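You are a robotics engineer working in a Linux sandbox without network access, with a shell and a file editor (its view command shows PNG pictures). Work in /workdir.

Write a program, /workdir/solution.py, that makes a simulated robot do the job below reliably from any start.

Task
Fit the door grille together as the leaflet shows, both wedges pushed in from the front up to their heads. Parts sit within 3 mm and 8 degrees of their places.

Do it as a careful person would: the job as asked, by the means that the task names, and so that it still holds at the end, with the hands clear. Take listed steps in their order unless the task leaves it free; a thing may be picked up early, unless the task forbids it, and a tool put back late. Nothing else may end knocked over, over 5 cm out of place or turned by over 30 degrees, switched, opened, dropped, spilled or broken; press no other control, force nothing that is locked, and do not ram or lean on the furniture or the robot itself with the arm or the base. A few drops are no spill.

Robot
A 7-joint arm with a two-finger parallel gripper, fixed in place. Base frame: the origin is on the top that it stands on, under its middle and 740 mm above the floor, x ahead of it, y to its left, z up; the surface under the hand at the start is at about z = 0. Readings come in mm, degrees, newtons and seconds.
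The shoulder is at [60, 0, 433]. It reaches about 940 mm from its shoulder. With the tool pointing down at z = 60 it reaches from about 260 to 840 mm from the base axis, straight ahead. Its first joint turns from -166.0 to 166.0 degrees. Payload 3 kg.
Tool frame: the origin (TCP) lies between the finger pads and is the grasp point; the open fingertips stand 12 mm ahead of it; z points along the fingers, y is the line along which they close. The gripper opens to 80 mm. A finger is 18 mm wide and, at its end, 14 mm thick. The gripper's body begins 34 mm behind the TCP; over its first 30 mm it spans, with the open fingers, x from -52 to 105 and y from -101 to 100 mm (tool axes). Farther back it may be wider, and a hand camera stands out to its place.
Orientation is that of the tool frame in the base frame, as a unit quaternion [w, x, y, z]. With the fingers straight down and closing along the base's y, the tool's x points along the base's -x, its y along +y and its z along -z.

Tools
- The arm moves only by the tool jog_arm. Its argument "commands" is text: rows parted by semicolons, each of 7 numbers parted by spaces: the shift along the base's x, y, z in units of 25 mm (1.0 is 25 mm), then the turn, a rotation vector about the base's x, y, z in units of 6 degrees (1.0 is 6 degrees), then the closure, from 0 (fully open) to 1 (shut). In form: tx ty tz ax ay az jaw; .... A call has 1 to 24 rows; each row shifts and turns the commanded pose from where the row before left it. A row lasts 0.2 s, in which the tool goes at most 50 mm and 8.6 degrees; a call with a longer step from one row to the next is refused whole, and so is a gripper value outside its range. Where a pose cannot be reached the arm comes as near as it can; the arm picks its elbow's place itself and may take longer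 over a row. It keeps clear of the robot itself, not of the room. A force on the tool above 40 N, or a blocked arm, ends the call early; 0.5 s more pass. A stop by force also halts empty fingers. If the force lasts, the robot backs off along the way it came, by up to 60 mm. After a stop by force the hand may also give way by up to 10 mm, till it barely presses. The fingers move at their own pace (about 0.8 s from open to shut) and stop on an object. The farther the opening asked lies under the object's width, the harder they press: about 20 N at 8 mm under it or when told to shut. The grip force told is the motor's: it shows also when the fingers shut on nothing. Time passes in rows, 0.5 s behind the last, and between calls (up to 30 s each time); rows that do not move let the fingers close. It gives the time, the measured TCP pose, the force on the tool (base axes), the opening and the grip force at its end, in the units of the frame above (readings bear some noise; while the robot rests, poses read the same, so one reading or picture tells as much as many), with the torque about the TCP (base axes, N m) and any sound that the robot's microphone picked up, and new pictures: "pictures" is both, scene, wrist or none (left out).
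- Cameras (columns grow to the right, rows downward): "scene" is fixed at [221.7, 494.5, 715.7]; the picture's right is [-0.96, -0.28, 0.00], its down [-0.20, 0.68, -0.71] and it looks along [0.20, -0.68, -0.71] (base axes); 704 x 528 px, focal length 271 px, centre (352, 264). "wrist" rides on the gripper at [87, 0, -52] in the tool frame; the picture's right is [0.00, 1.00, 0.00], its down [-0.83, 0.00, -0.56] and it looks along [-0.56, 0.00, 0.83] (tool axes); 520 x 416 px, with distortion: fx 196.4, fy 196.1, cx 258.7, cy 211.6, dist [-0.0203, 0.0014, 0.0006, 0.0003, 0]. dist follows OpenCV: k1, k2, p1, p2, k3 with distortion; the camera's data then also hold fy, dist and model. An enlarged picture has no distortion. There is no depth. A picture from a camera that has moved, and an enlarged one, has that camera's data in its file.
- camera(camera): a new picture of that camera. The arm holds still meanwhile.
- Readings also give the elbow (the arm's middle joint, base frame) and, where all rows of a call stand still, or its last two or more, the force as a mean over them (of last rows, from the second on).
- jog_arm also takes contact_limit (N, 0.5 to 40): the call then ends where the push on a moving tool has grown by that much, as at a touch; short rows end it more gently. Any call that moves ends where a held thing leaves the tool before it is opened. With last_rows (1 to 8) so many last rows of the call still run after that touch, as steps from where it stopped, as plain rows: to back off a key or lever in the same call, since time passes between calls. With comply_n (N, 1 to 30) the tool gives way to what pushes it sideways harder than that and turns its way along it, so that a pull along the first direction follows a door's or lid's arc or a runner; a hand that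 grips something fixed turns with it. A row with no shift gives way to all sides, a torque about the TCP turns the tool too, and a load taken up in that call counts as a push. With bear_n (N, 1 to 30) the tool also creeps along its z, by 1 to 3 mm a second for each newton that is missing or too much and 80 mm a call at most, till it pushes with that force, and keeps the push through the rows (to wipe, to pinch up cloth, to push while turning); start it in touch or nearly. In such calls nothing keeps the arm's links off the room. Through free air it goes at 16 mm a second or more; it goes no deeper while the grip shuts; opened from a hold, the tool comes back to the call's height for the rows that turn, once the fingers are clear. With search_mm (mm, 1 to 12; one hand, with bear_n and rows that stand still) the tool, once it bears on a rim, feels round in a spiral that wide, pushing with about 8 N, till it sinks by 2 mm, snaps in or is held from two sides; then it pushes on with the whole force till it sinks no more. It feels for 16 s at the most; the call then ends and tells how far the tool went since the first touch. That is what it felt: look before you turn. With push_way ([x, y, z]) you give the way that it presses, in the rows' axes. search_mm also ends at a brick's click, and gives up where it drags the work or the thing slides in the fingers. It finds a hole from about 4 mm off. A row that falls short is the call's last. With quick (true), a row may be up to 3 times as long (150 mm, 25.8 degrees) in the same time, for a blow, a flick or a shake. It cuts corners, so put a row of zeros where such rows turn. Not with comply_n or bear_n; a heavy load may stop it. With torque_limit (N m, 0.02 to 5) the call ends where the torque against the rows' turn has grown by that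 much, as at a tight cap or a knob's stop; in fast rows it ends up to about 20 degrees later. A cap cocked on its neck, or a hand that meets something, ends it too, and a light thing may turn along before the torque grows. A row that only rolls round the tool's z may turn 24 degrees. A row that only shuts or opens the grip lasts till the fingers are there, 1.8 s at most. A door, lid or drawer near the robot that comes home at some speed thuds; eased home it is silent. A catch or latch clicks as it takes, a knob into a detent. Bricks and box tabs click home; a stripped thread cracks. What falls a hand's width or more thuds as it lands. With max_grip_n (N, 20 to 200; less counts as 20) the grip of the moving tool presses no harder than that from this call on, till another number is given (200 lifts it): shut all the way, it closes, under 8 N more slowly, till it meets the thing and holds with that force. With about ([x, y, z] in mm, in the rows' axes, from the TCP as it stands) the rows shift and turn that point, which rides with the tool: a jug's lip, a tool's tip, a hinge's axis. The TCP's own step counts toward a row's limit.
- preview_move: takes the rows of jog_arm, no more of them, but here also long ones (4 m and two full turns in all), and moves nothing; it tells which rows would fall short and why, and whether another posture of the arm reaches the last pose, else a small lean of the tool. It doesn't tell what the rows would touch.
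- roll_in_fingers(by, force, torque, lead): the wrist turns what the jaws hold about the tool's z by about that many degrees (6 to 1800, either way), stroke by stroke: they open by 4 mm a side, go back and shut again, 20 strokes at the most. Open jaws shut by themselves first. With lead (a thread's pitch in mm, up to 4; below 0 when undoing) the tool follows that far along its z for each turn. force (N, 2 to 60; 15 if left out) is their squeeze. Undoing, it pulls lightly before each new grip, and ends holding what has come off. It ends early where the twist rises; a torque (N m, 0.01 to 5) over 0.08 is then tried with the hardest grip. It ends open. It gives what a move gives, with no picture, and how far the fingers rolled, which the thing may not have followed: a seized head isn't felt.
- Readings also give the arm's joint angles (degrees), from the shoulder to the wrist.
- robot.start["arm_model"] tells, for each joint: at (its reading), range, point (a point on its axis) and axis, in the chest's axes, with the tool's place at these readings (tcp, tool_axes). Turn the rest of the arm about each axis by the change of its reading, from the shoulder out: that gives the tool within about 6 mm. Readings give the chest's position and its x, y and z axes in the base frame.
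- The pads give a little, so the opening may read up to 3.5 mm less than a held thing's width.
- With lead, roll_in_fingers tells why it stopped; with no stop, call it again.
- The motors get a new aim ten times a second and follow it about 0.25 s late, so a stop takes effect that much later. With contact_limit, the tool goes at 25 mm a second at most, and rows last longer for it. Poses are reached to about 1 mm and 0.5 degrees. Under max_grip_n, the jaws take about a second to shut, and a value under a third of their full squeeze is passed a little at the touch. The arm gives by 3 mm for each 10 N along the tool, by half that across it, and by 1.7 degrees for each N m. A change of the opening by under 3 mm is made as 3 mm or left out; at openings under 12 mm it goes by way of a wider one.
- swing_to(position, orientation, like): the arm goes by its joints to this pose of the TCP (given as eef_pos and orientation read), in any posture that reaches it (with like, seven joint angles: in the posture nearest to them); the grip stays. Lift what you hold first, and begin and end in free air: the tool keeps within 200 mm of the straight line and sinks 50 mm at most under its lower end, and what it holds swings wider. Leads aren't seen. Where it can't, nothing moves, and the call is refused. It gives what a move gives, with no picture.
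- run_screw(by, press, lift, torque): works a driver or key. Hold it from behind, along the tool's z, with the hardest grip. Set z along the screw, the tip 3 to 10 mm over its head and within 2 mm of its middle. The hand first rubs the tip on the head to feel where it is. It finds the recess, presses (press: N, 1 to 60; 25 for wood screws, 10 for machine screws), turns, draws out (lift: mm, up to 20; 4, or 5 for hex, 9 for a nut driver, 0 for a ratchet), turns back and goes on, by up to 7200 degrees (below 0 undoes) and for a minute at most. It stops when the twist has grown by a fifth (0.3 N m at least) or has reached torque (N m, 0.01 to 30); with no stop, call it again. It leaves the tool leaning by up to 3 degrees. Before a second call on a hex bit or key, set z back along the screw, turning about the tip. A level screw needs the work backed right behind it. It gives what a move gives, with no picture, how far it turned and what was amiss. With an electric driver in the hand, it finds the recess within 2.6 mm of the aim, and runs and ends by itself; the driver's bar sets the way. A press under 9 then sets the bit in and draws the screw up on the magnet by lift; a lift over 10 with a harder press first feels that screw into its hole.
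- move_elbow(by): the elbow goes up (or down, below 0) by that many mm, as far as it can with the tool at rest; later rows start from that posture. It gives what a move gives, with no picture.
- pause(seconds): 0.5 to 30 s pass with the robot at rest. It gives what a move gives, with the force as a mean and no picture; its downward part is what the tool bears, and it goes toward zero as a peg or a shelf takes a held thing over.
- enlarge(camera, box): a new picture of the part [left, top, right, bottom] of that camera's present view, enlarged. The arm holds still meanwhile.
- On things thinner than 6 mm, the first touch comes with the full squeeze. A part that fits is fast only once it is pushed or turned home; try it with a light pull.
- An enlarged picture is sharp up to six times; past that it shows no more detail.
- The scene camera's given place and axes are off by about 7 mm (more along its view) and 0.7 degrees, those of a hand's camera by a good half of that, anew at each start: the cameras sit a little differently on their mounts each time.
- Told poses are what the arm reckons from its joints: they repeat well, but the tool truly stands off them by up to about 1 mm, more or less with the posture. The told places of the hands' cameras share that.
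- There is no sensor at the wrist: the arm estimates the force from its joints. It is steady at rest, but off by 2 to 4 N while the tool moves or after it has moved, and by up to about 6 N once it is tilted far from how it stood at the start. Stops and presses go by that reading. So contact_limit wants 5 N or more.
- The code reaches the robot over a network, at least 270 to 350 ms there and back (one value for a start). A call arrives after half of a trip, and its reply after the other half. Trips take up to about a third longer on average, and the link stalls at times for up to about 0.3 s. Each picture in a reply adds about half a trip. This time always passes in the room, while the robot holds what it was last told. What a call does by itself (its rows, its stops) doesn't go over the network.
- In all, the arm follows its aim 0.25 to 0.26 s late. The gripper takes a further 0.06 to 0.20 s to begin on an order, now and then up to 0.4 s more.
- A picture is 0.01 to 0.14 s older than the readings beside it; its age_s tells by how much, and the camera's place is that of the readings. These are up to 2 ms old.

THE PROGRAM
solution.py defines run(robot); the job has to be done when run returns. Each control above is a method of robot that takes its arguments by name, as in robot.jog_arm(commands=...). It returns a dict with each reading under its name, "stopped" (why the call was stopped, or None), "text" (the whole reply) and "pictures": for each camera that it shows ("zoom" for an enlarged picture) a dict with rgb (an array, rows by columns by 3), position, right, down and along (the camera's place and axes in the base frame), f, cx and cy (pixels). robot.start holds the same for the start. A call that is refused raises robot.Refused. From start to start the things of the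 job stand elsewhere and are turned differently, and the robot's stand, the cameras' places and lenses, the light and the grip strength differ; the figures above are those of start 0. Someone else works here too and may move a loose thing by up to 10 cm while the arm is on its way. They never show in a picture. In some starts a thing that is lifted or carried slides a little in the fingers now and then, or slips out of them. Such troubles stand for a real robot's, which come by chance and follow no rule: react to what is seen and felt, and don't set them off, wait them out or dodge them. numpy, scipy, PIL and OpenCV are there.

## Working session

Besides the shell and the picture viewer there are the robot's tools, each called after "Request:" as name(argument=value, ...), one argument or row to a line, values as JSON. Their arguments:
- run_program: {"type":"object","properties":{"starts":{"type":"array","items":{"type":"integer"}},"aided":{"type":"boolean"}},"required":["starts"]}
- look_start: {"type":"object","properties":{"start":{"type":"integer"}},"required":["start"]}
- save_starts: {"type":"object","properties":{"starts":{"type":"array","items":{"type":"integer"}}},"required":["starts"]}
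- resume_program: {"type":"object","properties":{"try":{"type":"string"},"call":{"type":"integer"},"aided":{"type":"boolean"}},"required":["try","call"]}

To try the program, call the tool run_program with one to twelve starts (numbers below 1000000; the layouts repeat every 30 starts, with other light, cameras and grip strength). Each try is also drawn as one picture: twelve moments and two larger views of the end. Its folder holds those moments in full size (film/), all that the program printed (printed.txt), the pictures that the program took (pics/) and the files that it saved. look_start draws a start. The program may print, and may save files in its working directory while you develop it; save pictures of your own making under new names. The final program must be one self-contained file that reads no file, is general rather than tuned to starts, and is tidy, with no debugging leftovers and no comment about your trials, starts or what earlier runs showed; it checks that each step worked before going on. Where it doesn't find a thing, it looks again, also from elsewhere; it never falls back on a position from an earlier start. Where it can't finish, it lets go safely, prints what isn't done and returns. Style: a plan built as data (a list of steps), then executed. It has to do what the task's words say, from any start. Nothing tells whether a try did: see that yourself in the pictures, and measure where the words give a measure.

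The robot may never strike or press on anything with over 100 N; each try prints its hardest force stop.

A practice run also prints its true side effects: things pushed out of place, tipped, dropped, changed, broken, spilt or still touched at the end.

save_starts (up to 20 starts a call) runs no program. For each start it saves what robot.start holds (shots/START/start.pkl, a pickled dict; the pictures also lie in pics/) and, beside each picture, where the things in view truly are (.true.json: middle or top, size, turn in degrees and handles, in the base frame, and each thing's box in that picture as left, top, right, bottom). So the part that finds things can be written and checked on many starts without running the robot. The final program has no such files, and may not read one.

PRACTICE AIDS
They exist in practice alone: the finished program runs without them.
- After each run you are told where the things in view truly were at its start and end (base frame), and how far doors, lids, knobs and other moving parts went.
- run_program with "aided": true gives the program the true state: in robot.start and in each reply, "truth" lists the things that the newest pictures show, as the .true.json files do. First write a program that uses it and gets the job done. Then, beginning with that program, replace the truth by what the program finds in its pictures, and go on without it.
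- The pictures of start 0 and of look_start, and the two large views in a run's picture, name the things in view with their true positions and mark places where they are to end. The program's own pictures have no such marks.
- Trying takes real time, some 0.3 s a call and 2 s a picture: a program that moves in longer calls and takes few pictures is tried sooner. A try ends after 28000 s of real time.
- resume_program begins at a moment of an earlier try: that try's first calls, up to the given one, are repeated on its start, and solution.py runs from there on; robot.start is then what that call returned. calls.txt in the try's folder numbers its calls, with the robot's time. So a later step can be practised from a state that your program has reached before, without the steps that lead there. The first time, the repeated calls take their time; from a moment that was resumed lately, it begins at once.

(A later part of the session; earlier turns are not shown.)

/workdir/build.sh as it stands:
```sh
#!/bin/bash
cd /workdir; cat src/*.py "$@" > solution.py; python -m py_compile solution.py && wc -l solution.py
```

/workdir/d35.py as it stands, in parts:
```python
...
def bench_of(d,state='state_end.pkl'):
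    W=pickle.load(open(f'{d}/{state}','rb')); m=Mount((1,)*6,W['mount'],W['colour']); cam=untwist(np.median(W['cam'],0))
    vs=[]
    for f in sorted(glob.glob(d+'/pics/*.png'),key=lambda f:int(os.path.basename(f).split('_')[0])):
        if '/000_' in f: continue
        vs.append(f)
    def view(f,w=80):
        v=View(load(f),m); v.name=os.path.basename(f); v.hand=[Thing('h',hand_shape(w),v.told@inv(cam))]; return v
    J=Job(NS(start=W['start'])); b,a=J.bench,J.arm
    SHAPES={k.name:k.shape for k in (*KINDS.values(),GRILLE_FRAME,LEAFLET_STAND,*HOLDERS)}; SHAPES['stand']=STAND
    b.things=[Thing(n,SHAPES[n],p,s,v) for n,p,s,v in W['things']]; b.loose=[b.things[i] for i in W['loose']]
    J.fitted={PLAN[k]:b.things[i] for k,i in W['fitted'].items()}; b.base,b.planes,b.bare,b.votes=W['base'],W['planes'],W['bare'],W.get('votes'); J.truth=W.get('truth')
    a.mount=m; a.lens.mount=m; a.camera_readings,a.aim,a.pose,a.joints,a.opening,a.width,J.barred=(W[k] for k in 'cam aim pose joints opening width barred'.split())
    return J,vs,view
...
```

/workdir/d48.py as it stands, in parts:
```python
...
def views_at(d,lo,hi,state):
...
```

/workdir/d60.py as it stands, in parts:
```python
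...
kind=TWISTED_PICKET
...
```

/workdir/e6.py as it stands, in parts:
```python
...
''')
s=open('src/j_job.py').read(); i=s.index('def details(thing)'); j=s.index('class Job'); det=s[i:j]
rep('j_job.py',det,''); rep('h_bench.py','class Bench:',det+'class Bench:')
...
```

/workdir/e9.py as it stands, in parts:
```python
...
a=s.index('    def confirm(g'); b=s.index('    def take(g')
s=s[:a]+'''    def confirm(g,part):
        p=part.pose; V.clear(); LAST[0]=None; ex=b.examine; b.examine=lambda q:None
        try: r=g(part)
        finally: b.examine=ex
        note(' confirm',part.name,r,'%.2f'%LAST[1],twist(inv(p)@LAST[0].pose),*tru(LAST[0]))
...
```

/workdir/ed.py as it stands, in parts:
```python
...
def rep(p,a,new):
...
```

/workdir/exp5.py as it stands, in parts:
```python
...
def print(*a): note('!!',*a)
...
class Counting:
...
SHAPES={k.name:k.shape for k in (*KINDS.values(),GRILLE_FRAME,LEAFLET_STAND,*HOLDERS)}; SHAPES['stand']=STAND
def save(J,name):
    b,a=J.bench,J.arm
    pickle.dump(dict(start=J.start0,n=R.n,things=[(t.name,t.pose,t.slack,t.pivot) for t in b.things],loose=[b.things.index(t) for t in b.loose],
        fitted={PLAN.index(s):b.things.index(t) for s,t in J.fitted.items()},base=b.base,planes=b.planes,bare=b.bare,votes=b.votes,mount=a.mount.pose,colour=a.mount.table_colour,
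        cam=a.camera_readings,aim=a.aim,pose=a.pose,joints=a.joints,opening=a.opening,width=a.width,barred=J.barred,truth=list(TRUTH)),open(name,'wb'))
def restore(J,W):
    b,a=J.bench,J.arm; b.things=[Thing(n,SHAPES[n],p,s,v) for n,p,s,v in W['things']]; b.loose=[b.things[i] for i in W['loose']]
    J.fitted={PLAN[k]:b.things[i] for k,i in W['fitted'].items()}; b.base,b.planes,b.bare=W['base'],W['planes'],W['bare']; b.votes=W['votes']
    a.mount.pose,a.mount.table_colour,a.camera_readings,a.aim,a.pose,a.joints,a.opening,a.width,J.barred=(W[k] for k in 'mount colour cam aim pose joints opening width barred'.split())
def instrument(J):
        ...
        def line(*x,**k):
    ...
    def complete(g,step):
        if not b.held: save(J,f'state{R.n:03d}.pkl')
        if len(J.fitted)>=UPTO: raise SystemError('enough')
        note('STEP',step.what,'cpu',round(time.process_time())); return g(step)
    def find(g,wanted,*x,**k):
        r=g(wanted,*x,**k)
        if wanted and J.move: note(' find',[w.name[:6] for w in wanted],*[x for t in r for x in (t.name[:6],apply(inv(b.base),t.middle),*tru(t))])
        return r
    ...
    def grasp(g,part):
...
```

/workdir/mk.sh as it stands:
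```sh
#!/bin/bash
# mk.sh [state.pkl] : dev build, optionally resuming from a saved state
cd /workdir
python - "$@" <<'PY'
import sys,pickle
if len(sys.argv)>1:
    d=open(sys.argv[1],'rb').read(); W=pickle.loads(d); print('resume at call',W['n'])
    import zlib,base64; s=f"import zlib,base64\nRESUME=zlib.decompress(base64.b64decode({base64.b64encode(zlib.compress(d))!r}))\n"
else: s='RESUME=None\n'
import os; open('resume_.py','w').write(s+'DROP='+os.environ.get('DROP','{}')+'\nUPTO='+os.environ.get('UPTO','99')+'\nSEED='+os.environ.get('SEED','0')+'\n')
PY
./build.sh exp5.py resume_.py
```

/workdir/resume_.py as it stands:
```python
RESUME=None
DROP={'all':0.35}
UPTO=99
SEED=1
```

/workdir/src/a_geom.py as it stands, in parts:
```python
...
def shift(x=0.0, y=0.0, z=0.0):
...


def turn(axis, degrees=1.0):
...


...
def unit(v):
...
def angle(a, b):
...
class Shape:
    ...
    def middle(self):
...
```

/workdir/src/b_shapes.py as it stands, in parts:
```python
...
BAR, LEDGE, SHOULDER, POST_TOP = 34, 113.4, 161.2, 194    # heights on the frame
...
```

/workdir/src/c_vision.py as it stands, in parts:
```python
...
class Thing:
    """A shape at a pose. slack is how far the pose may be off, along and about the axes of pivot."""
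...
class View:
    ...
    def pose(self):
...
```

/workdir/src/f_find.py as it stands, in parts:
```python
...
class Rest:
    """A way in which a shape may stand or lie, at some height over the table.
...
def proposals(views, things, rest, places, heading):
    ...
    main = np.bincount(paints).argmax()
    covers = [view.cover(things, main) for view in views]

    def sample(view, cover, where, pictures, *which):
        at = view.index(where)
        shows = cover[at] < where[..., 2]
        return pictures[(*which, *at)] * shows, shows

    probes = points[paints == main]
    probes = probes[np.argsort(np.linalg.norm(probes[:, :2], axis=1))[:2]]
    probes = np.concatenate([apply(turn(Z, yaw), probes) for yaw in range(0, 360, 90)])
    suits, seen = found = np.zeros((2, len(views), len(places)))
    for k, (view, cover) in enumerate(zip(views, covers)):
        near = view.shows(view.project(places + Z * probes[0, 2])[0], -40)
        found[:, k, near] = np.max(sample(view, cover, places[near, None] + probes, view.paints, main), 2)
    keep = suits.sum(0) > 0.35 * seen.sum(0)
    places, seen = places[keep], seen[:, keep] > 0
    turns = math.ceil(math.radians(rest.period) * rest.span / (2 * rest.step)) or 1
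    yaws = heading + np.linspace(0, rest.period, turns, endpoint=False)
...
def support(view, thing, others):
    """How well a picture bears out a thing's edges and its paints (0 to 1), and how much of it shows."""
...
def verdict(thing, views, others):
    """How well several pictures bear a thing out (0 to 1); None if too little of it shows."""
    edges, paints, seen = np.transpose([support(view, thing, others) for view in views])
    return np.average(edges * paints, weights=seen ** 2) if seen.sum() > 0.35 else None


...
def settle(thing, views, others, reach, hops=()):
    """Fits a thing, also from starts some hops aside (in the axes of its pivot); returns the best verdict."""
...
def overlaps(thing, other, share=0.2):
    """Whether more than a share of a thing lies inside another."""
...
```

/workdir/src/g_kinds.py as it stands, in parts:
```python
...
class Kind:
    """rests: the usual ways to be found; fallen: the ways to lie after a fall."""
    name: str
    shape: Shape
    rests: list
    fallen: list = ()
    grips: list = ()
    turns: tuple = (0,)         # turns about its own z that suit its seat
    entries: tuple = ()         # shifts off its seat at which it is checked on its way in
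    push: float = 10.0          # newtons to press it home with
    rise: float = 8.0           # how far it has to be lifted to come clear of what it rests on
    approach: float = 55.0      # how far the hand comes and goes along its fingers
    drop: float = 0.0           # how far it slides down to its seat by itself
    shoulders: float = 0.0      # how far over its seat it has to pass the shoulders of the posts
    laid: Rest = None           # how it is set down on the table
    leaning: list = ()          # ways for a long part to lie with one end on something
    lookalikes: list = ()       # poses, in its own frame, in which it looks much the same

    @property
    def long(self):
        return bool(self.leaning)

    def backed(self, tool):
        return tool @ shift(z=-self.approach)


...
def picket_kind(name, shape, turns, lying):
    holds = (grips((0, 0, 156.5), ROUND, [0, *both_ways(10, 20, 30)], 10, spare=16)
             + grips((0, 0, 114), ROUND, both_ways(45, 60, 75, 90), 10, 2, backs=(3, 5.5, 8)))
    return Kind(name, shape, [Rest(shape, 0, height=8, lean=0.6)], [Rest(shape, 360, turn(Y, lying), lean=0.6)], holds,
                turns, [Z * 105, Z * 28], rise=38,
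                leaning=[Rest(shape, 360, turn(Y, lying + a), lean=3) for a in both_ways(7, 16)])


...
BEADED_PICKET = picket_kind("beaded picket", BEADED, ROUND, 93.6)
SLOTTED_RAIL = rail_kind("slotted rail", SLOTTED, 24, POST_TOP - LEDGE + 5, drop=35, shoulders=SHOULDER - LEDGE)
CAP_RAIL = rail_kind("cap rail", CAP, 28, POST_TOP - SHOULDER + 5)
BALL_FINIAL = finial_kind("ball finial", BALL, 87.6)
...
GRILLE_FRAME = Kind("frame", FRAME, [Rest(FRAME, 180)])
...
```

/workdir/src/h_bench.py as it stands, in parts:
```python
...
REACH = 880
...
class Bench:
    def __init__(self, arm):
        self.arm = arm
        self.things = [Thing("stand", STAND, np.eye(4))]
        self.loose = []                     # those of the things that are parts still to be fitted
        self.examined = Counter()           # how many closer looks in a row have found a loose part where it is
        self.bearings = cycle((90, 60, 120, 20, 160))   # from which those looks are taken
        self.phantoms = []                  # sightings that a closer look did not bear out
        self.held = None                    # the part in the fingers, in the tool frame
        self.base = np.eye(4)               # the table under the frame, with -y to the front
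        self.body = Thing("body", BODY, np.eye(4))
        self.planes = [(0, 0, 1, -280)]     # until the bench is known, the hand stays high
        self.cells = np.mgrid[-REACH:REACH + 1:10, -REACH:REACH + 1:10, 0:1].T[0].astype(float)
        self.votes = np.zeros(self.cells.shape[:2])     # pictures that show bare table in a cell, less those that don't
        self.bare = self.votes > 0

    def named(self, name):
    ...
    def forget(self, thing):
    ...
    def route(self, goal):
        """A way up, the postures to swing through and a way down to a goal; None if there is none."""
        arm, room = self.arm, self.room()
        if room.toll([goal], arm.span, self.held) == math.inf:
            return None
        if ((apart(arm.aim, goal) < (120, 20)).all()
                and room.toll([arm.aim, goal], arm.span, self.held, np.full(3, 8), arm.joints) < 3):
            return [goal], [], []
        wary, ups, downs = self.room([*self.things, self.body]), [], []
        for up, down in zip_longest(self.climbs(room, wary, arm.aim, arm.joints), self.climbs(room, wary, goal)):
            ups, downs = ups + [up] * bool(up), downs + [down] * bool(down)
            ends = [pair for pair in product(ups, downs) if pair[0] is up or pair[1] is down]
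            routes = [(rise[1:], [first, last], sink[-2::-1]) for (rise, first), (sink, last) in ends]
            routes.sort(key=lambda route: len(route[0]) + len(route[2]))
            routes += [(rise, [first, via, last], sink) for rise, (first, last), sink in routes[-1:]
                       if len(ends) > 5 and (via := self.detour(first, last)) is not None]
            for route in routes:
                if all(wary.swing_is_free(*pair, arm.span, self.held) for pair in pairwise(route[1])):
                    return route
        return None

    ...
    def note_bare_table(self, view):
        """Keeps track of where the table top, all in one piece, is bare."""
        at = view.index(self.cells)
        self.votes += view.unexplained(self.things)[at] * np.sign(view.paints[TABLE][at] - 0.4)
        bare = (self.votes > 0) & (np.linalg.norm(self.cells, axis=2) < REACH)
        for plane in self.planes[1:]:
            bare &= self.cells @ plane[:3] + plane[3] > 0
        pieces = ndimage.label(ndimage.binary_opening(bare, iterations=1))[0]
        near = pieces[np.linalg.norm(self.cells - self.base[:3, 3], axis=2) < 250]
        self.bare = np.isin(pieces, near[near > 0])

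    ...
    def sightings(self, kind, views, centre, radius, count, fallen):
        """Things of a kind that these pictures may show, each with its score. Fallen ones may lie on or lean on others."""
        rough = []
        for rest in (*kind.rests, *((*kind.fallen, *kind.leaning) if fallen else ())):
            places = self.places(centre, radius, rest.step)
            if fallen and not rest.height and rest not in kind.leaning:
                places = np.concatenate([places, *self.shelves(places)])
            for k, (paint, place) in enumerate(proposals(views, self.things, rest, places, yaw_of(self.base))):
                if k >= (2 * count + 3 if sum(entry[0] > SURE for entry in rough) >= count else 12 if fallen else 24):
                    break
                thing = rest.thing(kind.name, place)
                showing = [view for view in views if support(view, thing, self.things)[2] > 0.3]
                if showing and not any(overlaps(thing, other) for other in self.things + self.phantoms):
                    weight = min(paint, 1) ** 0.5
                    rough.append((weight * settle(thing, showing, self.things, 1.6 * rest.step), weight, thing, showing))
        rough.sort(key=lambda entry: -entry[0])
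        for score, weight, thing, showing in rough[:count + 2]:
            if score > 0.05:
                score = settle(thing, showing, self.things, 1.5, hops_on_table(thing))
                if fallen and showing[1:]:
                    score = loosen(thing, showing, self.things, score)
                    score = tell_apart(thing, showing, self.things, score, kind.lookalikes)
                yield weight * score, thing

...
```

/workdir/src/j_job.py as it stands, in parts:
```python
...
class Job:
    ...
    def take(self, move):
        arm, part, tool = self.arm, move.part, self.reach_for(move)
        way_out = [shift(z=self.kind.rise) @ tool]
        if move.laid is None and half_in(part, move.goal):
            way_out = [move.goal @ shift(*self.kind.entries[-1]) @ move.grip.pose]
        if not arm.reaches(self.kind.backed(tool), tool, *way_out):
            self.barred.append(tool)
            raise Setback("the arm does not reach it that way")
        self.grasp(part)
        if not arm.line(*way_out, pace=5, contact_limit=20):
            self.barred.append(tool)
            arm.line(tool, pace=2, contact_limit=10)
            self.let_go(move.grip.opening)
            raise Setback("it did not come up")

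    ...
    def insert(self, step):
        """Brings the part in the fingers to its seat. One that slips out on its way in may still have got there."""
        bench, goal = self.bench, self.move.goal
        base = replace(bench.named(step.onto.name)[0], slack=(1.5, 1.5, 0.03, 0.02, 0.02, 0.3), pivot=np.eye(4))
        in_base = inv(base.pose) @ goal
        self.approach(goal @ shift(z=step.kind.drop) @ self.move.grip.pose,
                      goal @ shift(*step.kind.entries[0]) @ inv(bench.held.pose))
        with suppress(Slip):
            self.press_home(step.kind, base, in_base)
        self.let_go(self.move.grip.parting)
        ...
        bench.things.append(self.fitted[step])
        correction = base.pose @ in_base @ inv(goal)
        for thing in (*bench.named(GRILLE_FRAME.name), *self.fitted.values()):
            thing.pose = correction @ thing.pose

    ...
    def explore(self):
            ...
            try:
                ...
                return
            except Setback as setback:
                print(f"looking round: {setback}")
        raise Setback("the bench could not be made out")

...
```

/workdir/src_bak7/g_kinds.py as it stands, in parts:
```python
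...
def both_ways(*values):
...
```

```bash
cd /workdir && export OMP_NUM_THREADS=1 OPENBLAS_NUM_THREADS=1 && python - <<'EOF'
from ed import rep
rep('src/f_find.py','''    return np.average(edges * paints, weights=seen ** 2) if seen.sum() > 0.35 else None''',
'''    enough = min(0.35, 45 / np.ptp(thing.shape.bounds, axis=0).max())
    return np.average(edges * paints, weights=seen ** 2) if seen.sum() > enough else None''')
rep('src/f_find.py','''    probes = points[paints == main]
    probes = probes[np.argsort(np.linalg.norm(probes[:, :2], axis=1))[:2]]
''','''    layers = np.array_split(points[paints == main][np.argsort(points[paints == main, 2])], 3)[::-1]
    probes = np.array([layer[np.linalg.norm(layer[:, :2], axis=1).argmin()] for layer in layers])
''')
rep('src/h_bench.py','''        self.phantoms = []                  # sightings that a closer look did not bear out
''','''        self.phantoms = []                  # sightings that a closer look did not bear out
        self.hunches = []                   # parts as they would stand after slipping back, or into their seats
''')
rep('src/h_bench.py','''        rough = []
        for rest in (*kind.rests''','''        rough = []

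        def consider(thing, weight, reach):
            showing = [view for view in views if support(view, thing, self.things)[2] > 0.3]
            if showing and not any(overlaps(thing, other) for other in self.things + self.phantoms):
                rough.append((weight * settle(thing, showing, self.things, reach), weight, thing, showing))

        for hunch in self.hunches:
            if hunch.name == kind.name and np.linalg.norm((hunch.middle - centre)[:2]) < radius:
                consider(replace(hunch), 1, 4)
        for rest in (*kind.rests''')
rep('src/h_bench.py','''                thing = rest.thing(kind.name, place)
                showing = [view for view in views if support(view, thing, self.things)[2] > 0.3]
                if showing and not any(overlaps(thing, other) for other in self.things + self.phantoms):
                    weight = min(paint, 1) ** 0.5
                    rough.append((weight * settle(thing, showing, self.things, 1.6 * rest.step), weight, thing, showing))
''','''                consider(rest.thing(kind.name, place), min(paint, 1) ** 0.5, 1.6 * rest.step)
''')
rep('src/h_bench.py','''        bare = (self.votes > 0) & (np.linalg.norm(self.cells, axis=2) < REACH)
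''','''        frame = self.base[:3, 3]
        apart_from_frame = np.linalg.norm(self.cells - frame, axis=2)
        bare = ((self.votes > 0) & (np.linalg.norm(self.cells, axis=2) < REACH) & (self.cells @ unit(frame) > 60)
                & (apart_from_frame < 560))
''')
rep('src/h_bench.py','''        near = pieces[np.linalg.norm(self.cells - self.base[:3, 3], axis=2) < 250]''','''        near = pieces[apart_from_frame < 250]''')
rep('src/h_bench.py','''"""Keeps track of where the table top, all in one piece, is bare."""''','''"""Keeps track of where the table top is bare: all in one piece, round the frame and before the robot."""''')
rep('src/h_bench.py','''                       if len(ends) > 5 and (via''','''                       if len(ups + downs) > 5 and (via''')
rep('src/j_job.py','''        self.grasp(part)
        if not arm.line(*way_out''','''        self.bench.hunches += [part, *(Thing(part.name, part.shape, move.goal @ shift(*share * self.kind.entries[-1]),
                                             (2, 2, 4, 1, 1, 3)) for share in (0, 0.4, 0.8) if not move.laid)]
        self.grasp(part)
        if not arm.line(*way_out''')
rep('src/j_job.py','''        for thing in (*bench.named(GRILLE_FRAME.name), *self.fitted.values()):
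            thing.pose = correction @ thing.pose''','''        borne = [part for other, part in self.fitted.items() if step.onto in (GRILLE_FRAME, other.onto)]
        for thing in (*bench.named(step.onto.name), *borne):
            thing.pose = correction @ thing.pose''')
rep('src/j_job.py','''            except Setback as setback:
                print(f"{step.what}: {setback}")
                setbacks[step] += 1''','''            except (Setback, self.arm.robot.Refused) as setback:
                print(f"{step.what}: {setback}")
                setbacks[step] += 1''')
rep('src/g_kinds.py','''POST_TOP - SHOULDER + 5)''','''POST_TOP - SHOULDER + 5, push=15)''')
rep('src/g_kinds.py','''    leaning: list = ()          # ways for a long part to lie with one end on something''','''    leaning: list = ()          # ways for a long part to rest with one end on something''')
rep('src/g_kinds.py','''    return Kind(name, shape, [Rest(shape, 0, height=8, lean=0.6)], [Rest(shape, 360, turn(Y, lying), lean=0.6)], holds,
                turns, [Z * 105, Z * 28], rise=38,
                leaning=[Rest(shape, 360, turn(Y, lying + a), lean=3) for a in both_ways(7, 16)])''',
'''    leaning = [Rest(shape, 360, turn(Y, lying + a), lean=3) for a in both_ways(7, 16, 25)]
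    return Kind(name, shape, [Rest(shape, 0, height=8, lean=0.6)], [Rest(shape, 360, turn(Y, lying), lean=0.6)], holds,
                turns, [Z * 105, Z * 28], rise=38, leaning=[*leaning, Rest(shape, 0, height=31, lean=1.5)])''')
rep('exp5.py',"        if len(J.fitted)>=UPTO:","        if time.process_time()>1100: raise SystemError('cpu')\n        if len(J.fitted)>=UPTO:")
rep('exp5.py',"        r=g(wanted,*x,**k)\n        if wanted","        if time.process_time()>1100: raise SystemError('cpu')\n        r=g(wanted,*x,**k)\n        if wanted")
rep('exp5.py',"        if not b.held: save(J,f'state{R.n:03d}.pkl')","        if not b.held or a.width<6: save(J,f'state{R.n:03d}.pkl')")
rep('exp5.py',"barred=J.barred,truth","barred=J.barred,hunches=[(t.name,t.pose,t.slack,t.pivot) for t in b.hunches],truth")
rep('exp5.py',"; b.votes=W['votes']","; b.votes=W['votes']; b.hunches=[Thing(n,SHAPES[n],p,s,v) for n,p,s,v in W.get('hunches',())]")
rep('d35.py',"    a.mount=m; a.lens","    b.hunches=[Thing(n,SHAPES[n],p,s,v) for n,p,s,v in W.get('hunches',())]\n    a.mount=m; a.lens")
EOF
python d60.py; cat > d63.py <<'EOF'
from d48 import *
d='runs/033_start14'; J,vs=views_at(d,120,132,'state108.pkl'); b=J.bench
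p=[t for t in b.things if t.name=='beaded picket'][0]; b.forget(p); vs=[vs[k] for k in (0,1,4,5)]
for v in vs: v.scenery=None
for n in (2,4):
  t0=time.time()
  for sc,th in b.sightings(BEADED_PICKET,vs[:n],p.middle,233.3,1,True): print(round(sc,2),th.middle.round(),round(angle(th.pose[:3,2],Z)))
  print(time.time()-t0)
EOF
python d63.py
```

```text
[(73, 26.0), (74, 26.0), (83, 0.0), (85, 0.0), (87, 0.0), (89, 0.0)]
0
0.14 [815. -94.  15.] 82 []
0.15 [815. -51.  26.] 105 []
0.14 [813. -66.  27.] 107 []
1
0.2 [681. 136.  95.] 1 []
0.18 [815. -81.  15.] 101 []
0.15 [813. -68.  15.] 94 []
2
0.15 [813. -70.   7.] 90 []
0.16 [815. -52.  26.] 103 []
0.14 [812. -46.  15.] 83 []
3
0.22 [684. 136.  92.] 1 []
0.17 [815. -52.   7.] 90 []
0.15 [815. -75.   7.] 90 []
5
0.15 [815. -52.  26.] 103 []
0.13 [814.  23.  95.] 0 []
0.14 [812. -46.  16.] 83 []
0 0.6 [794.5  29.5] []
1 0.53 [812.   14.5] []
2 0.47 [679.5 134.5] []
3 0.5 [804.5  22. ] []
4 0.46 [814.5  37. ] []
5 0.34 [679.5 144.5] []
6 0.41 [814.5  27. ] []
7 0.31 [767.  57.] []
8 0.28 [677.  62.] []
9 0.27 [754.5 -43. ] []
0.36 [699. 253.  23.] 78
0.31 [703. 252.  12.] 86
0.27 [700. 253.  19.] 101
7.963797330856323
0.34 [610. 223.  10.] 94
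0.35 [594. 211.   9.] 92
0.26 [596. 214.  19.] 99
12.273447751998901Traceback (most recent call last):
  File "<stdin>", line 2, in <module>
  File "/workdir/ed.py", line 4, in rep
    p='/workdir/src/'+p; s=open(p).read(); assert s.count(a)==1,(s.count(a),a); open(p,'w').write(s.replace(a,new))
                           ~~~~^^^
FileNotFoundError: [Errno 2] No such file or directory: '/workdir/src/src/f_find.py'
```

```bash
cd /workdir && export OMP_NUM_THREADS=1 OPENBLAS_NUM_THREADS=1 && cat ed.py && python - <<'EOF'
from ed import rep
rep('f_find.py','''    return np.average(edges * paints, weights=seen ** 2) if seen.sum() > 0.35 else None''',
'''    enough = min(0.35, 45 / np.ptp(thing.shape.bounds, axis=0).max())
    return np.average(edges * paints, weights=seen ** 2) if seen.sum() > enough else None''')
rep('f_find.py','''    probes = points[paints == main]
    probes = probes[np.argsort(np.linalg.norm(probes[:, :2], axis=1))[:2]]
''','''    layers = np.array_split(points[paints == main][np.argsort(points[paints == main, 2])], 3)[::-1]
    probes = np.array([layer[np.linalg.norm(layer[:, :2], axis=1).argmin()] for layer in layers])
''')
rep('h_bench.py','''        self.phantoms = []                  # sightings that a closer look did not bear out
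''','''        self.phantoms = []                  # sightings that a closer look did not bear out
        self.hunches = []                   # parts as they would stand after slipping back, or into their seats
''')
rep('h_bench.py','''        rough = []
        for rest in (*kind.rests''','''        rough = []

        def consider(thing, weight, reach):
            showing = [view for view in views if support(view, thing, self.things)[2] > 0.3]
            if showing and not any(overlaps(thing, other) for other in self.things + self.phantoms):
                rough.append((weight * settle(thing, showing, self.things, reach), weight, thing, showing))

        for hunch in self.hunches:
            if hunch.name == kind.name and np.linalg.norm((hunch.middle - centre)[:2]) < radius:
                consider(replace(hunch), 1, 4)
        for rest in (*kind.rests''')
rep('h_bench.py','''                thing = rest.thing(kind.name, place)
                showing = [view for view in views if support(view, thing, self.things)[2] > 0.3]
                if showing and not any(overlaps(thing, other) for other in self.things + self.phantoms):
                    weight = min(paint, 1) ** 0.5
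                    rough.append((weight * settle(thing, showing, self.things, 1.6 * rest.step), weight, thing, showing))
''','''                consider(rest.thing(kind.name, place), min(paint, 1) ** 0.5, 1.6 * rest.step)
''')
rep('h_bench.py','''        bare = (self.votes > 0) & (np.linalg.norm(self.cells, axis=2) < REACH)
''','''        frame = self.base[:3, 3]
        off_frame = np.linalg.norm(self.cells - frame, axis=2)
        bare = ((self.votes > 0) & (np.linalg.norm(self.cells, axis=2) < REACH) & (self.cells @ unit(frame) > 60)
                & (off_frame < 560))
''')
rep('h_bench.py','''        near = pieces[np.linalg.norm(self.cells - self.base[:3, 3], axis=2) < 250]''','''        near = pieces[off_frame < 250]''')
rep('h_bench.py','''"""Keeps track of where the table top, all in one piece, is bare."""''','''"""Keeps track of where the table top is bare: all in one piece, round the frame and before the robot."""''')
rep('h_bench.py','''                       if len(ends) > 5 and (via''','''                       if len(ups + downs) > 5 and (via''')
rep('j_job.py','''        self.grasp(part)
        if not arm.line(*way_out''','''        self.bench.hunches += [part, *(Thing(part.name, part.shape, move.goal @ shift(*share * self.kind.entries[-1]),
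                                             (2, 2, 4, 1, 1, 3)) for share in (0, 0.4, 0.8) if not move.laid)]
        self.grasp(part)
        if not arm.line(*way_out''')
rep('j_job.py','''        for thing in (*bench.named(GRILLE_FRAME.name), *self.fitted.values()):
            thing.pose = correction @ thing.pose''','''        borne = [part for other, part in self.fitted.items() if step.onto in (GRILLE_FRAME, other.onto)]
        for thing in (*bench.named(step.onto.name), *borne):
            thing.pose = correction @ thing.pose''')
rep('j_job.py','''            except Setback as setback:
                print(f"{step.what}: {setback}")
                setbacks[step] += 1''','''            except (Setback, self.arm.robot.Refused) as setback:
                print(f"{step.what}: {setback}")
                setbacks[step] += 1''')
rep('g_kinds.py','''POST_TOP - SHOULDER + 5)''','''POST_TOP - SHOULDER + 5, push=15)''')
rep('g_kinds.py','''    leaning: list = ()          # ways for a long part to lie with one end on something''','''    leaning: list = ()          # ways for a long part to rest with one end on something''')
rep('g_kinds.py','''    return Kind(name, shape, [Rest(shape, 0, height=8, lean=0.6)], [Rest(shape, 360, turn(Y, lying), lean=0.6)], holds,
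                turns, [Z * 105, Z * 28], rise=38,
                leaning=[Rest(shape, 360, turn(Y, lying + a), lean=3) for a in both_ways(7, 16)])''',
'''    leaning = [Rest(shape, 360, turn(Y, lying + a), lean=3) for a in both_ways(7, 16, 25)]
    return Kind(name, shape, [Rest(shape, 0, height=8, lean=0.6)], [Rest(shape, 360, turn(Y, lying), lean=0.6)], holds,
                turns, [Z * 105, Z * 28], rise=38, leaning=[*leaning, Rest(shape, 0, height=31, lean=1.5)])''')
E='../exp5.py'
rep(E,"        if len(J.fitted)>=UPTO:","        if time.process_time()>1100: raise SystemError('cpu')\n        if len(J.fitted)>=UPTO:")
rep(E,"        r=g(wanted,*x,**k)\n        if wanted","        if time.process_time()>1100: raise SystemError('cpu')\n        r=g(wanted,*x,**k)\n        if wanted")
rep(E,"        if not b.held: save(J,f'state{R.n:03d}.pkl')","        if not b.held or a.width<6: save(J,f'state{R.n:03d}.pkl')")
rep(E,"barred=J.barred,truth","barred=J.barred,hunches=[(t.name,t.pose,t.slack,t.pivot) for t in b.hunches],truth")
rep(E,"; b.votes=W['votes']","; b.votes=W['votes']; b.hunches=[Thing(n,SHAPES[n],p,s,v) for n,p,s,v in W.get('hunches',())]")
rep('../d35.py',"    a.mount=m; a.lens","    b.hunches=[Thing(n,SHAPES[n],p,s,v) for n,p,s,v in W.get('hunches',())]\n    a.mount=m; a.lens")
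EOF
python d60.py; python d63.py
```

```text
def sub(p,a,b,new):
    p='/workdir/src/'+p; s=open(p).read(); assert s.count(a)>=1,a; i=s.index(a); j=s.index(b,i) if b else len(s); open(p,'w').write(s[:i]+new+s[j:])
def rep(p,a,new):
    p='/workdir/src/'+p; s=open(p).read(); assert s.count(a)==1,(s.count(a),a); open(p,'w').write(s.replace(a,new))
[(73, 26.0), (74, 26.0), (83, 0.0), (85, 0.0), (87, 0.0), (89, 0.0)]
0
0.42 [815.  10.  95.] 0 []
0.27 [814.  10. 117.] 1 []
0.18 [684. 143. 117.] 1 []
1
0.42 [815.  10.  95.] 0 []
0.28 [814.  10. 117.] 1 []
0.2 [681. 136.  95.] 1 []
2
0.42 [815.  10.  95.] 0 []
0.28 [814.  10. 117.] 1 []
0.22 [684. 137. 117.] 0 []
3
0.42 [815.  10.  95.] 0 []
0.28 [814.  10. 117.] 1 []
0.22 [684. 136.  92.] 1 []
5
0.42 [815.  10.  95.] 0 []
0.27 [814.  10. 117.] 1 []
0.18 [684. 143. 117.] 1 []
0 0.65 [814.5   9.5] []
1 0.58 [867. -43.] []
2 0.54 [877. -53.] []
3 0.51 [804.5  19.5] []
4 0.47 [679.5 134.5] []
5 0.5 [814.5  -0.5] []
6 0.39 [ 837. -113.] []
7 0.47 [814.5  22. ] []
8 0.46 [814.5  37. ] []
9 0.39 [812.  -30.5] []
0.43 [553. 427. 118.] 0
0.38 [715. 346.  23.] 79
0.31 [703. 252.  12.] 86
18.61453628540039
0.41 [553. 427. 117.] 0
0.34 [587. 202.  10.] 94
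0.28 [596. 214.  19.] 99
34.02318525314331
```

```bash
cd /workdir && UPTO=3 DROP="{'twisted picket':1,'beaded picket':1}" SEED=2 ./mk.sh
```

```text
2398 solution.py
```

Request:
run_program(
  starts=[0,1,3,9,10,14,15],
  aided=true,
)

```text
start 0: the program ran to its end; ended at 1527 s after 508 calls; force stops 0; side effects: picket was dropped, not set down; picket was dropped, not set down; picket was dropped, not set down; picture: runs/034_start0/film.png
truly, at the start (base frame, mm): twisted picket middle [815.0, 10.0, 95.0], turned 180.0 degrees; ball finial middle [476.0, -41.0, 21.0], turned 157.0 degrees; beaded picket middle [705.0, 10.0, 95.0], turned -180.0 degrees; bud finial middle [239.0, 275.0, 22.0], turned -32.0 degrees; twisted picket middle [760.0, 10.0, 95.0], turned 180.0 degrees; ball finial middle [270.0, 67.0, 21.0], turned 71.0 degrees; copper ring middle [790.0, 170.0, 29.0], turned 180.0 degrees; copper ring middle [790.0, 110.0, 29.0], turned 180.0 degrees; copper ring middle [710.0, 170.0, 29.0], turned 180.0 degrees; copper ring middle [710.0, 110.0, 29.0], turned 180.0 degrees; slotted rail middle [449.0, 153.0, 16.0], turned 179.0 degrees; cap rail middle [470.0, 207.0, 16.0], turned 180.0 degrees; brass wedge middle [301.0, 255.0, 10.0], turned 179.0 degrees; brass wedge middle [190.0, 153.0, 10.0], turned -168.0 degrees; leaflet middle [570.0, -242.0, 133.0], turned 179.0 degrees
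truly, at the end (base frame, mm): twisted picket middle [420.0, 45.0, 99.0], turned -178.0 degrees; ball finial middle [476.0, -41.0, 21.0], turned 157.0 degrees; beaded picket middle [508.0, 20.0, 35.0], turned 43.0 degrees; bud finial middle [239.0, 275.0, 22.0], turned -32.0 degrees; twisted picket middle [520.0, 45.0, 99.0], turned -170.0 degrees; ball finial middle [270.0, 67.0, 21.0], turned 71.0 degrees; copper ring middle [790.0, 170.0, 29.0], turned 180.0 degrees; copper ring middle [790.0, 110.0, 29.0], turned 180.0 degrees; copper ring middle [710.0, 170.0, 29.0], turned 180.0 degrees; copper ring middle [710.0, 110.0, 29.0], turned 180.0 degrees; slotted rail middle [471.0, 265.0, 4.0], turned 0.0 degrees; cap rail middle [690.0, 265.0, 4.0], turned -15.0 degrees; brass wedge middle [301.0, 255.0, 10.0], turned 179.0 degrees; brass wedge middle [190.0, 153.0, 10.0], turned -168.0 degrees; leaflet middle [570.0, -242.0, 133.0], turned 179.0 degrees
508 1527s EXC SystemError('cpu')
11 setbacks 2 fitted; t 1526.7 cpu 1119 MB 322

start 1: the program ran to its end; ended at 651 s after 253 calls; force stops 0; side effects: picket was dropped, not set down; picket was dropped, not set down; picture: runs/034_start1/film.png
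truly, at the start (base frame, mm): twisted picket middle [815.0, 10.0, 95.0], turned 180.0 degrees; ball finial middle [235.0, -68.0, 21.0], turned 138.0 degrees; beaded picket middle [705.0, 10.0, 95.0], turned -180.0 degrees; bud finial middle [524.0, -90.0, 22.0], turned 32.0 degrees; twisted picket middle [760.0, 10.0, 95.0], turned 180.0 degrees; ball finial middle [366.0, -68.0, 21.0], turned -97.0 degrees; copper ring middle [790.0, 170.0, 29.0], turned 180.0 degrees; copper ring middle [790.0, 110.0, 29.0], turned 180.0 degrees; copper ring middle [710.0, 170.0, 29.0], turned 180.0 degrees; copper ring middle [710.0, 110.0, 29.0], turned 180.0 degrees; slotted rail middle [447.0, 146.0, 16.0], turned 175.0 degrees; cap rail middle [470.0, 207.0, 16.0], turned 180.0 degrees; brass wedge middle [281.0, 209.0, 10.0], turned 151.0 degrees; brass wedge middle [276.0, 60.0, 10.0], turned 164.0 degrees; leaflet middle [444.0, -260.0, 133.0], turned 178.0 degrees
truly, at the end (base frame, mm): twisted picket middle [520.0, 45.0, 99.0], turned -180.0 degrees; ball finial middle [235.0, -68.0, 21.0], turned 138.0 degrees; beaded picket middle [470.0, 45.0, 99.0], turned -10.0 degrees; bud finial middle [524.0, -90.0, 22.0], turned 32.0 degrees; twisted picket middle [420.0, 45.0, 99.0], turned -179.0 degrees; ball finial middle [366.0, -68.0, 21.0], turned -97.0 degrees; copper ring middle [790.0, 170.0, 29.0], turned 180.0 degrees; copper ring middle [790.0, 110.0, 29.0], turned 180.0 degrees; copper ring middle [710.0, 170.0, 29.0], turned 180.0 degrees; copper ring middle [710.0, 110.0, 29.0], turned 180.0 degrees; slotted rail middle [491.0, 265.0, 4.0], turned 0.0 degrees; cap rail middle [470.0, 209.0, 16.0], turned -180.0 degrees; brass wedge middle [281.0,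 209.0, 10.0], turned 151.0 degrees; brass wedge middle [276.0, 60.0, 10.0], turned 164.0 degrees; leaflet middle [444.0, -260.0, 133.0], turned 178.0 degrees
253 650s EXC SystemError('enough')
5 setbacks 3 fitted; t 650.1 cpu 230 MB 317

start 3: the program ran to its end; ended at 781 s after 277 calls; force stops 1, the hardest at 40 N; side effects: picket was dropped, not set down; picket was dropped, not set down; picture: runs/034_start3/film.png
truly, at the start (base frame, mm): twisted picket middle [10.0, -815.0, 95.0], turned 90.0 degrees; ball finial middle [96.0, -269.0, 21.0], turned 143.0 degrees; beaded picket middle [10.0, -705.0, 95.0], turned 90.0 degrees; bud finial middle [-10.0, -392.0, 22.0], turned 40.0 degrees; twisted picket middle [10.0, -760.0, 95.0], turned 90.0 degrees; ball finial middle [-22.0, -296.0, 21.0], turned -168.0 degrees; copper ring middle [170.0, -790.0, 29.0], turned 90.0 degrees; copper ring middle [110.0, -790.0, 29.0], turned 90.0 degrees; copper ring middle [170.0, -710.0, 29.0], turned 90.0 degrees; copper ring middle [110.0, -710.0, 29.0], turned 90.0 degrees; slotted rail middle [128.0, -447.0, 16.0], turned 88.0 degrees; cap rail middle [207.0, -470.0, 16.0], turned 90.0 degrees; brass wedge middle [222.0, -220.0, 10.0], turned 99.0 degrees; brass wedge middle [236.0, -271.0, 10.0], turned 59.0 degrees; leaflet middle [-242.0, -528.0, 133.0], turned 97.0 degrees
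truly, at the end (base frame, mm): twisted picket middle [45.0, -420.0, 99.0], turned 90.0 degrees; ball finial middle [96.0, -269.0, 21.0], turned 143.0 degrees; beaded picket middle [45.0, -470.0, 99.0], turned 101.0 degrees; bud finial middle [-10.0, -392.0, 22.0], turned 40.0 degrees; twisted picket middle [45.0, -520.0, 99.0], turned 91.0 degrees; ball finial middle [-22.0, -296.0, 21.0], turned -168.0 degrees; copper ring middle [170.0, -790.0, 29.0], turned 90.0 degrees; copper ring middle [110.0, -790.0, 29.0], turned 90.0 degrees; copper ring middle [170.0, -710.0, 29.0], turned 90.0 degrees; copper ring middle [110.0, -710.0, 29.0], turned 90.0 degrees; slotted rail middle [264.0, -471.0, 4.0], turned -90.0 degrees; cap rail middle [207.0, -470.0, 16.0], turned 90.0 degrees; brass wedge middle [222.0, -220.0, 10.0], turned 99.0 degrees; brass wedge middle [236.0, -271.0, 10.0], turned 59.0 degrees; leaflet middle [-242.0, -528.0, 133.0], turned 97.0 degrees
277 780s EXC SystemError('enough')
4 setbacks 3 fitted; t 780.0 cpu 341 MB 313

start 9: the program ran to its end; ended at 829 s after 302 calls; force stops 1, the hardest at 40 N; side effects: picket was dropped, not set down; picket was dropped, not set down; rail mid was dropped, not set down; picture: runs/034_start9/film.png
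truly, at the start (base frame, mm): twisted picket middle [513.0, -640.0, 95.0], turned 135.0 degrees; ball finial middle [423.0, -154.0, 21.0], turned -145.0 degrees; beaded picket middle [435.0, -562.0, 95.0], turned 135.0 degrees; bud finial middle [277.0, -67.0, 22.0], turned -84.0 degrees; twisted picket middle [474.0, -601.0, 95.0], turned 135.0 degrees; ball finial middle [50.0, -277.0, 21.0], turned -30.0 degrees; copper ring middle [608.0, -509.0, 29.0], turned 135.0 degrees; copper ring middle [566.0, -551.0, 29.0], turned 135.0 degrees; copper ring middle [552.0, -452.0, 29.0], turned 135.0 degrees; copper ring middle [509.0, -495.0, 29.0], turned 135.0 degrees; slotted rail middle [353.0, -338.0, 10.0], turned 134.0 degrees; cap rail middle [408.0, -257.0, 16.0], turned 135.0 degrees; brass wedge middle [355.0, -127.0, 10.0], turned -12.0 degrees; brass wedge middle [207.0, -169.0, 10.0], turned 112.0 degrees; leaflet middle [21.0, -487.0, 133.0], turned 130.0 degrees
truly, at the end (base frame, mm): twisted picket middle [329.0, -406.0, 99.0], turned 135.0 degrees; ball finial middle [423.0, -154.0, 21.0], turned -145.0 degrees; beaded picket middle [293.0, -371.0, 99.0], turned 51.0 degrees; bud finial middle [277.0, -67.0, 22.0], turned -84.0 degrees; twisted picket middle [258.0, -336.0, 99.0], turned 148.0 degrees; ball finial middle [50.0, -277.0, 21.0], turned -30.0 degrees; copper ring middle [608.0, -509.0, 29.0], turned 135.0 degrees; slotted rail middle [382.0, -315.0, 15.0], turned 160.0 degrees; cap rail middle [408.0, -256.0, 16.0], turned 135.0 degrees; brass wedge middle [355.0, -127.0, 10.0], turned -12.0 degrees; brass wedge middle [207.0, -169.0, 10.0], turned 112.0 degrees; leaflet middle [21.0, -487.0, 133.0], turned 130.0 degrees
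302 828s EXC SystemError('enough')
5 setbacks 3 fitted; t 827.7 cpu 305 MB 316

start 10: the program ran to its end; ended at 582 s after 228 calls; force stops 1, the hardest at 40 N; side effects: picket was dropped, not set down; picket was dropped, not set down; picket was dropped, not set down; picture: runs/034_start10/film.png
truly, at the start (base frame, mm): twisted picket middle [815.0, 10.0, 95.0], turned 180.0 degrees; ball finial middle [386.0, -92.0, 21.0], turned -19.0 degrees; beaded picket middle [705.0, 10.0, 95.0], turned -180.0 degrees; bud finial middle [427.0, -33.0, 22.0], turned 20.0 degrees; twisted picket middle [760.0, 10.0, 95.0], turned 180.0 degrees; ball finial middle [255.0, -2.0, 21.0], turned -86.0 degrees; copper ring middle [790.0, 170.0, 29.0], turned 180.0 degrees; copper ring middle [790.0, 110.0, 29.0], turned 180.0 degrees; copper ring middle [710.0, 170.0, 29.0], turned 180.0 degrees; copper ring middle [710.0, 110.0, 29.0], turned 180.0 degrees; slotted rail middle [488.0, 152.0, 16.0], turned -180.0 degrees; cap rail middle [470.0, 207.0, 16.0], turned 180.0 degrees; brass wedge middle [305.0, 158.0, 10.0], turned 159.0 degrees; brass wedge middle [298.0, 249.0, 10.0], turned -147.0 degrees; leaflet middle [543.0, -246.0, 133.0], turned 177.0 degrees
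truly, at the end (base frame, mm): twisted picket middle [520.0, 45.0, 99.0], turned 176.0 degrees; ball finial middle [386.0, -92.0, 21.0], turned -19.0 degrees; beaded picket middle [470.0, 45.0, 99.0], turned -179.0 degrees; bud finial middle [427.0, -33.0, 22.0], turned 20.0 degrees; twisted picket middle [420.0, 45.0, 99.0], turned -173.0 degrees; ball finial middle [255.0, -2.0, 21.0], turned -86.0 degrees; copper ring middle [790.0, 170.0, 29.0], turned 180.0 degrees; copper ring middle [790.0, 110.0, 29.0], turned 180.0 degrees; copper ring middle [710.0, 170.0, 29.0], turned 180.0 degrees; copper ring middle [710.0, 110.0, 29.0], turned 180.0 degrees; slotted rail middle [511.0, 265.0, 4.0], turned 0.0 degrees; cap rail middle [730.0, -95.0, 4.0], turned -45.0 degrees; brass wedge middle [305.0, 158.0, 10.0], turned 159.0 degrees; brass wedge middle [298.0, 249.0, 10.0], turned -147.0 degrees; leaflet middle [543.0, -246.0, 133.0], turned 177.0 degrees
228 580s EXC SystemError('enough')
3 setbacks 3 fitted; t 580.5 cpu 205 MB 335

start 14: the program ran to its end; ended at 476 s after 153 calls; force stops 0; side effects: none; picture: runs/034_start14/film.png
truly, at the start (base frame, mm): twisted picket middle [640.0, 513.0, 95.0], turned -135.0 degrees; ball finial middle [372.0, 219.0, 21.0], turned -3.0 degrees; beaded picket middle [562.0, 435.0, 95.0], turned -135.0 degrees; bud finial middle [334.0, 135.0, 22.0], turned -62.0 degrees; twisted picket middle [601.0, 474.0, 95.0], turned -135.0 degrees; ball finial middle [210.0, 102.0, 21.0], turned 85.0 degrees; copper ring middle [509.0, 608.0, 29.0], turned -135.0 degrees; copper ring middle [552.0, 566.0, 29.0], turned -135.0 degrees; copper ring middle [453.0, 551.0, 29.0], turned -135.0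 degrees; copper ring middle [495.0, 509.0, 29.0], turned -135.0 degrees; slotted rail middle [294.0, 341.0, 16.0], turned -131.0 degrees; cap rail middle [257.0, 408.0, 16.0], turned -135.0 degrees; brass wedge middle [119.0, 278.0, 10.0], turned -171.0 degrees; brass wedge middle [167.0, 146.0, 10.0], turned -98.0 degrees
truly, at the end (base frame, mm): twisted picket middle [528.0, 444.0, 11.0], turned -45.0 degrees; ball finial middle [372.0, 219.0, 21.0], turned -3.0 degrees; beaded picket middle [562.0, 435.0, 95.0], turned -135.0 degrees; bud finial middle [334.0, 135.0, 22.0], turned -62.0 degrees; twisted picket middle [407.0, 329.0, 99.0], turned -136.0 degrees; ball finial middle [210.0, 102.0, 21.0], turned 85.0 degrees; copper ring middle [509.0, 608.0, 29.0], turned -135.0 degrees; copper ring middle [552.0, 566.0, 29.0], turned -135.0 degrees; copper ring middle [453.0, 551.0, 29.0], turned -135.0 degrees; copper ring middle [495.0, 509.0, 29.0], turned -135.0 degrees; slotted rail middle [232.0, 474.0, 4.0], turned -135.0 degrees; cap rail middle [256.0, 408.0, 16.0], turned -135.0 degrees; brass wedge middle [119.0, 278.0, 10.0], turned -171.0 degrees; brass wedge middle [167.0, 146.0, 10.0], turned -98.0 degrees; leaflet middle [580.0, 67.0, 133.0], turned -134.0 degrees; chain middle [909.0, 428.0, 25.0], turned -126.0 degrees
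12 setbacks 1 fitted; t 414.8 cpu 381 MB 321

start 15: the program ran to its end; ended at 542 s after 175 calls; force stops 0; side effects: none; picture: runs/034_start15/film.png
truly, at the start (base frame, mm): twisted picket middle [815.0, 10.0, 95.0], turned 180.0 degrees; ball finial middle [232.0, -86.0, 21.0], turned -44.0 degrees; beaded picket middle [705.0, 10.0, 95.0], turned -180.0 degrees; bud finial middle [489.0, -74.0, 22.0], turned -44.0 degrees; twisted picket middle [760.0, 10.0, 95.0], turned 180.0 degrees; ball finial middle [379.0, -61.0, 21.0], turned -36.0 degrees; copper ring middle [790.0, 170.0, 29.0], turned 180.0 degrees; copper ring middle [790.0, 110.0, 29.0], turned 180.0 degrees; copper ring middle [710.0, 170.0, 29.0], turned 180.0 degrees; copper ring middle [710.0, 110.0, 29.0], turned 180.0 degrees; slotted rail middle [399.0, 126.0, 15.0], turned -176.0 degrees; cap rail middle [470.0, 207.0, 16.0], turned 180.0 degrees; brass wedge middle [237.0, 252.0, 10.0], turned 143.0 degrees; brass wedge middle [218.0, 159.0, 10.0], turned 162.0 degrees
truly, at the end (base frame, mm): twisted picket middle [417.0, 44.0, 99.0], turned -169.0 degrees; ball finial middle [232.0, -86.0, 21.0], turned -44.0 degrees; beaded picket middle [443.0, 58.0, 94.0], turned -141.0 degrees; bud finial middle [489.0, -74.0, 22.0], turned -44.0 degrees; twisted picket middle [520.0, 45.0, 99.0], turned -166.0 degrees; ball finial middle [379.0, -61.0, 21.0], turned -36.0 degrees; copper ring middle [790.0, 170.0, 29.0], turned 180.0 degrees; copper ring middle [790.0, 110.0, 29.0], turned 180.0 degrees; copper ring middle [710.0, 170.0, 29.0], turned 180.0 degrees; copper ring middle [710.0, 110.0, 29.0], turned 180.0 degrees; slotted rail middle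 [411.0, 265.0, 4.0], turned -179.0 degrees; cap rail middle [470.0, 207.0, 16.0], turned 180.0 degrees; brass wedge middle [237.0, 252.0, 10.0], turned 143.0 degrees; brass wedge middle [218.0, 159.0, 10.0], turned 162.0 degrees; leaflet middle [579.0, -205.0, 133.0], turned -178.0 degrees; chain middle [945.0, -240.0, 25.0], turned -171.0 degrees
175 542s EXC SystemError('cpu')
3 setbacks 2 fitted; t 541.8 cpu 1101 MB 367
```

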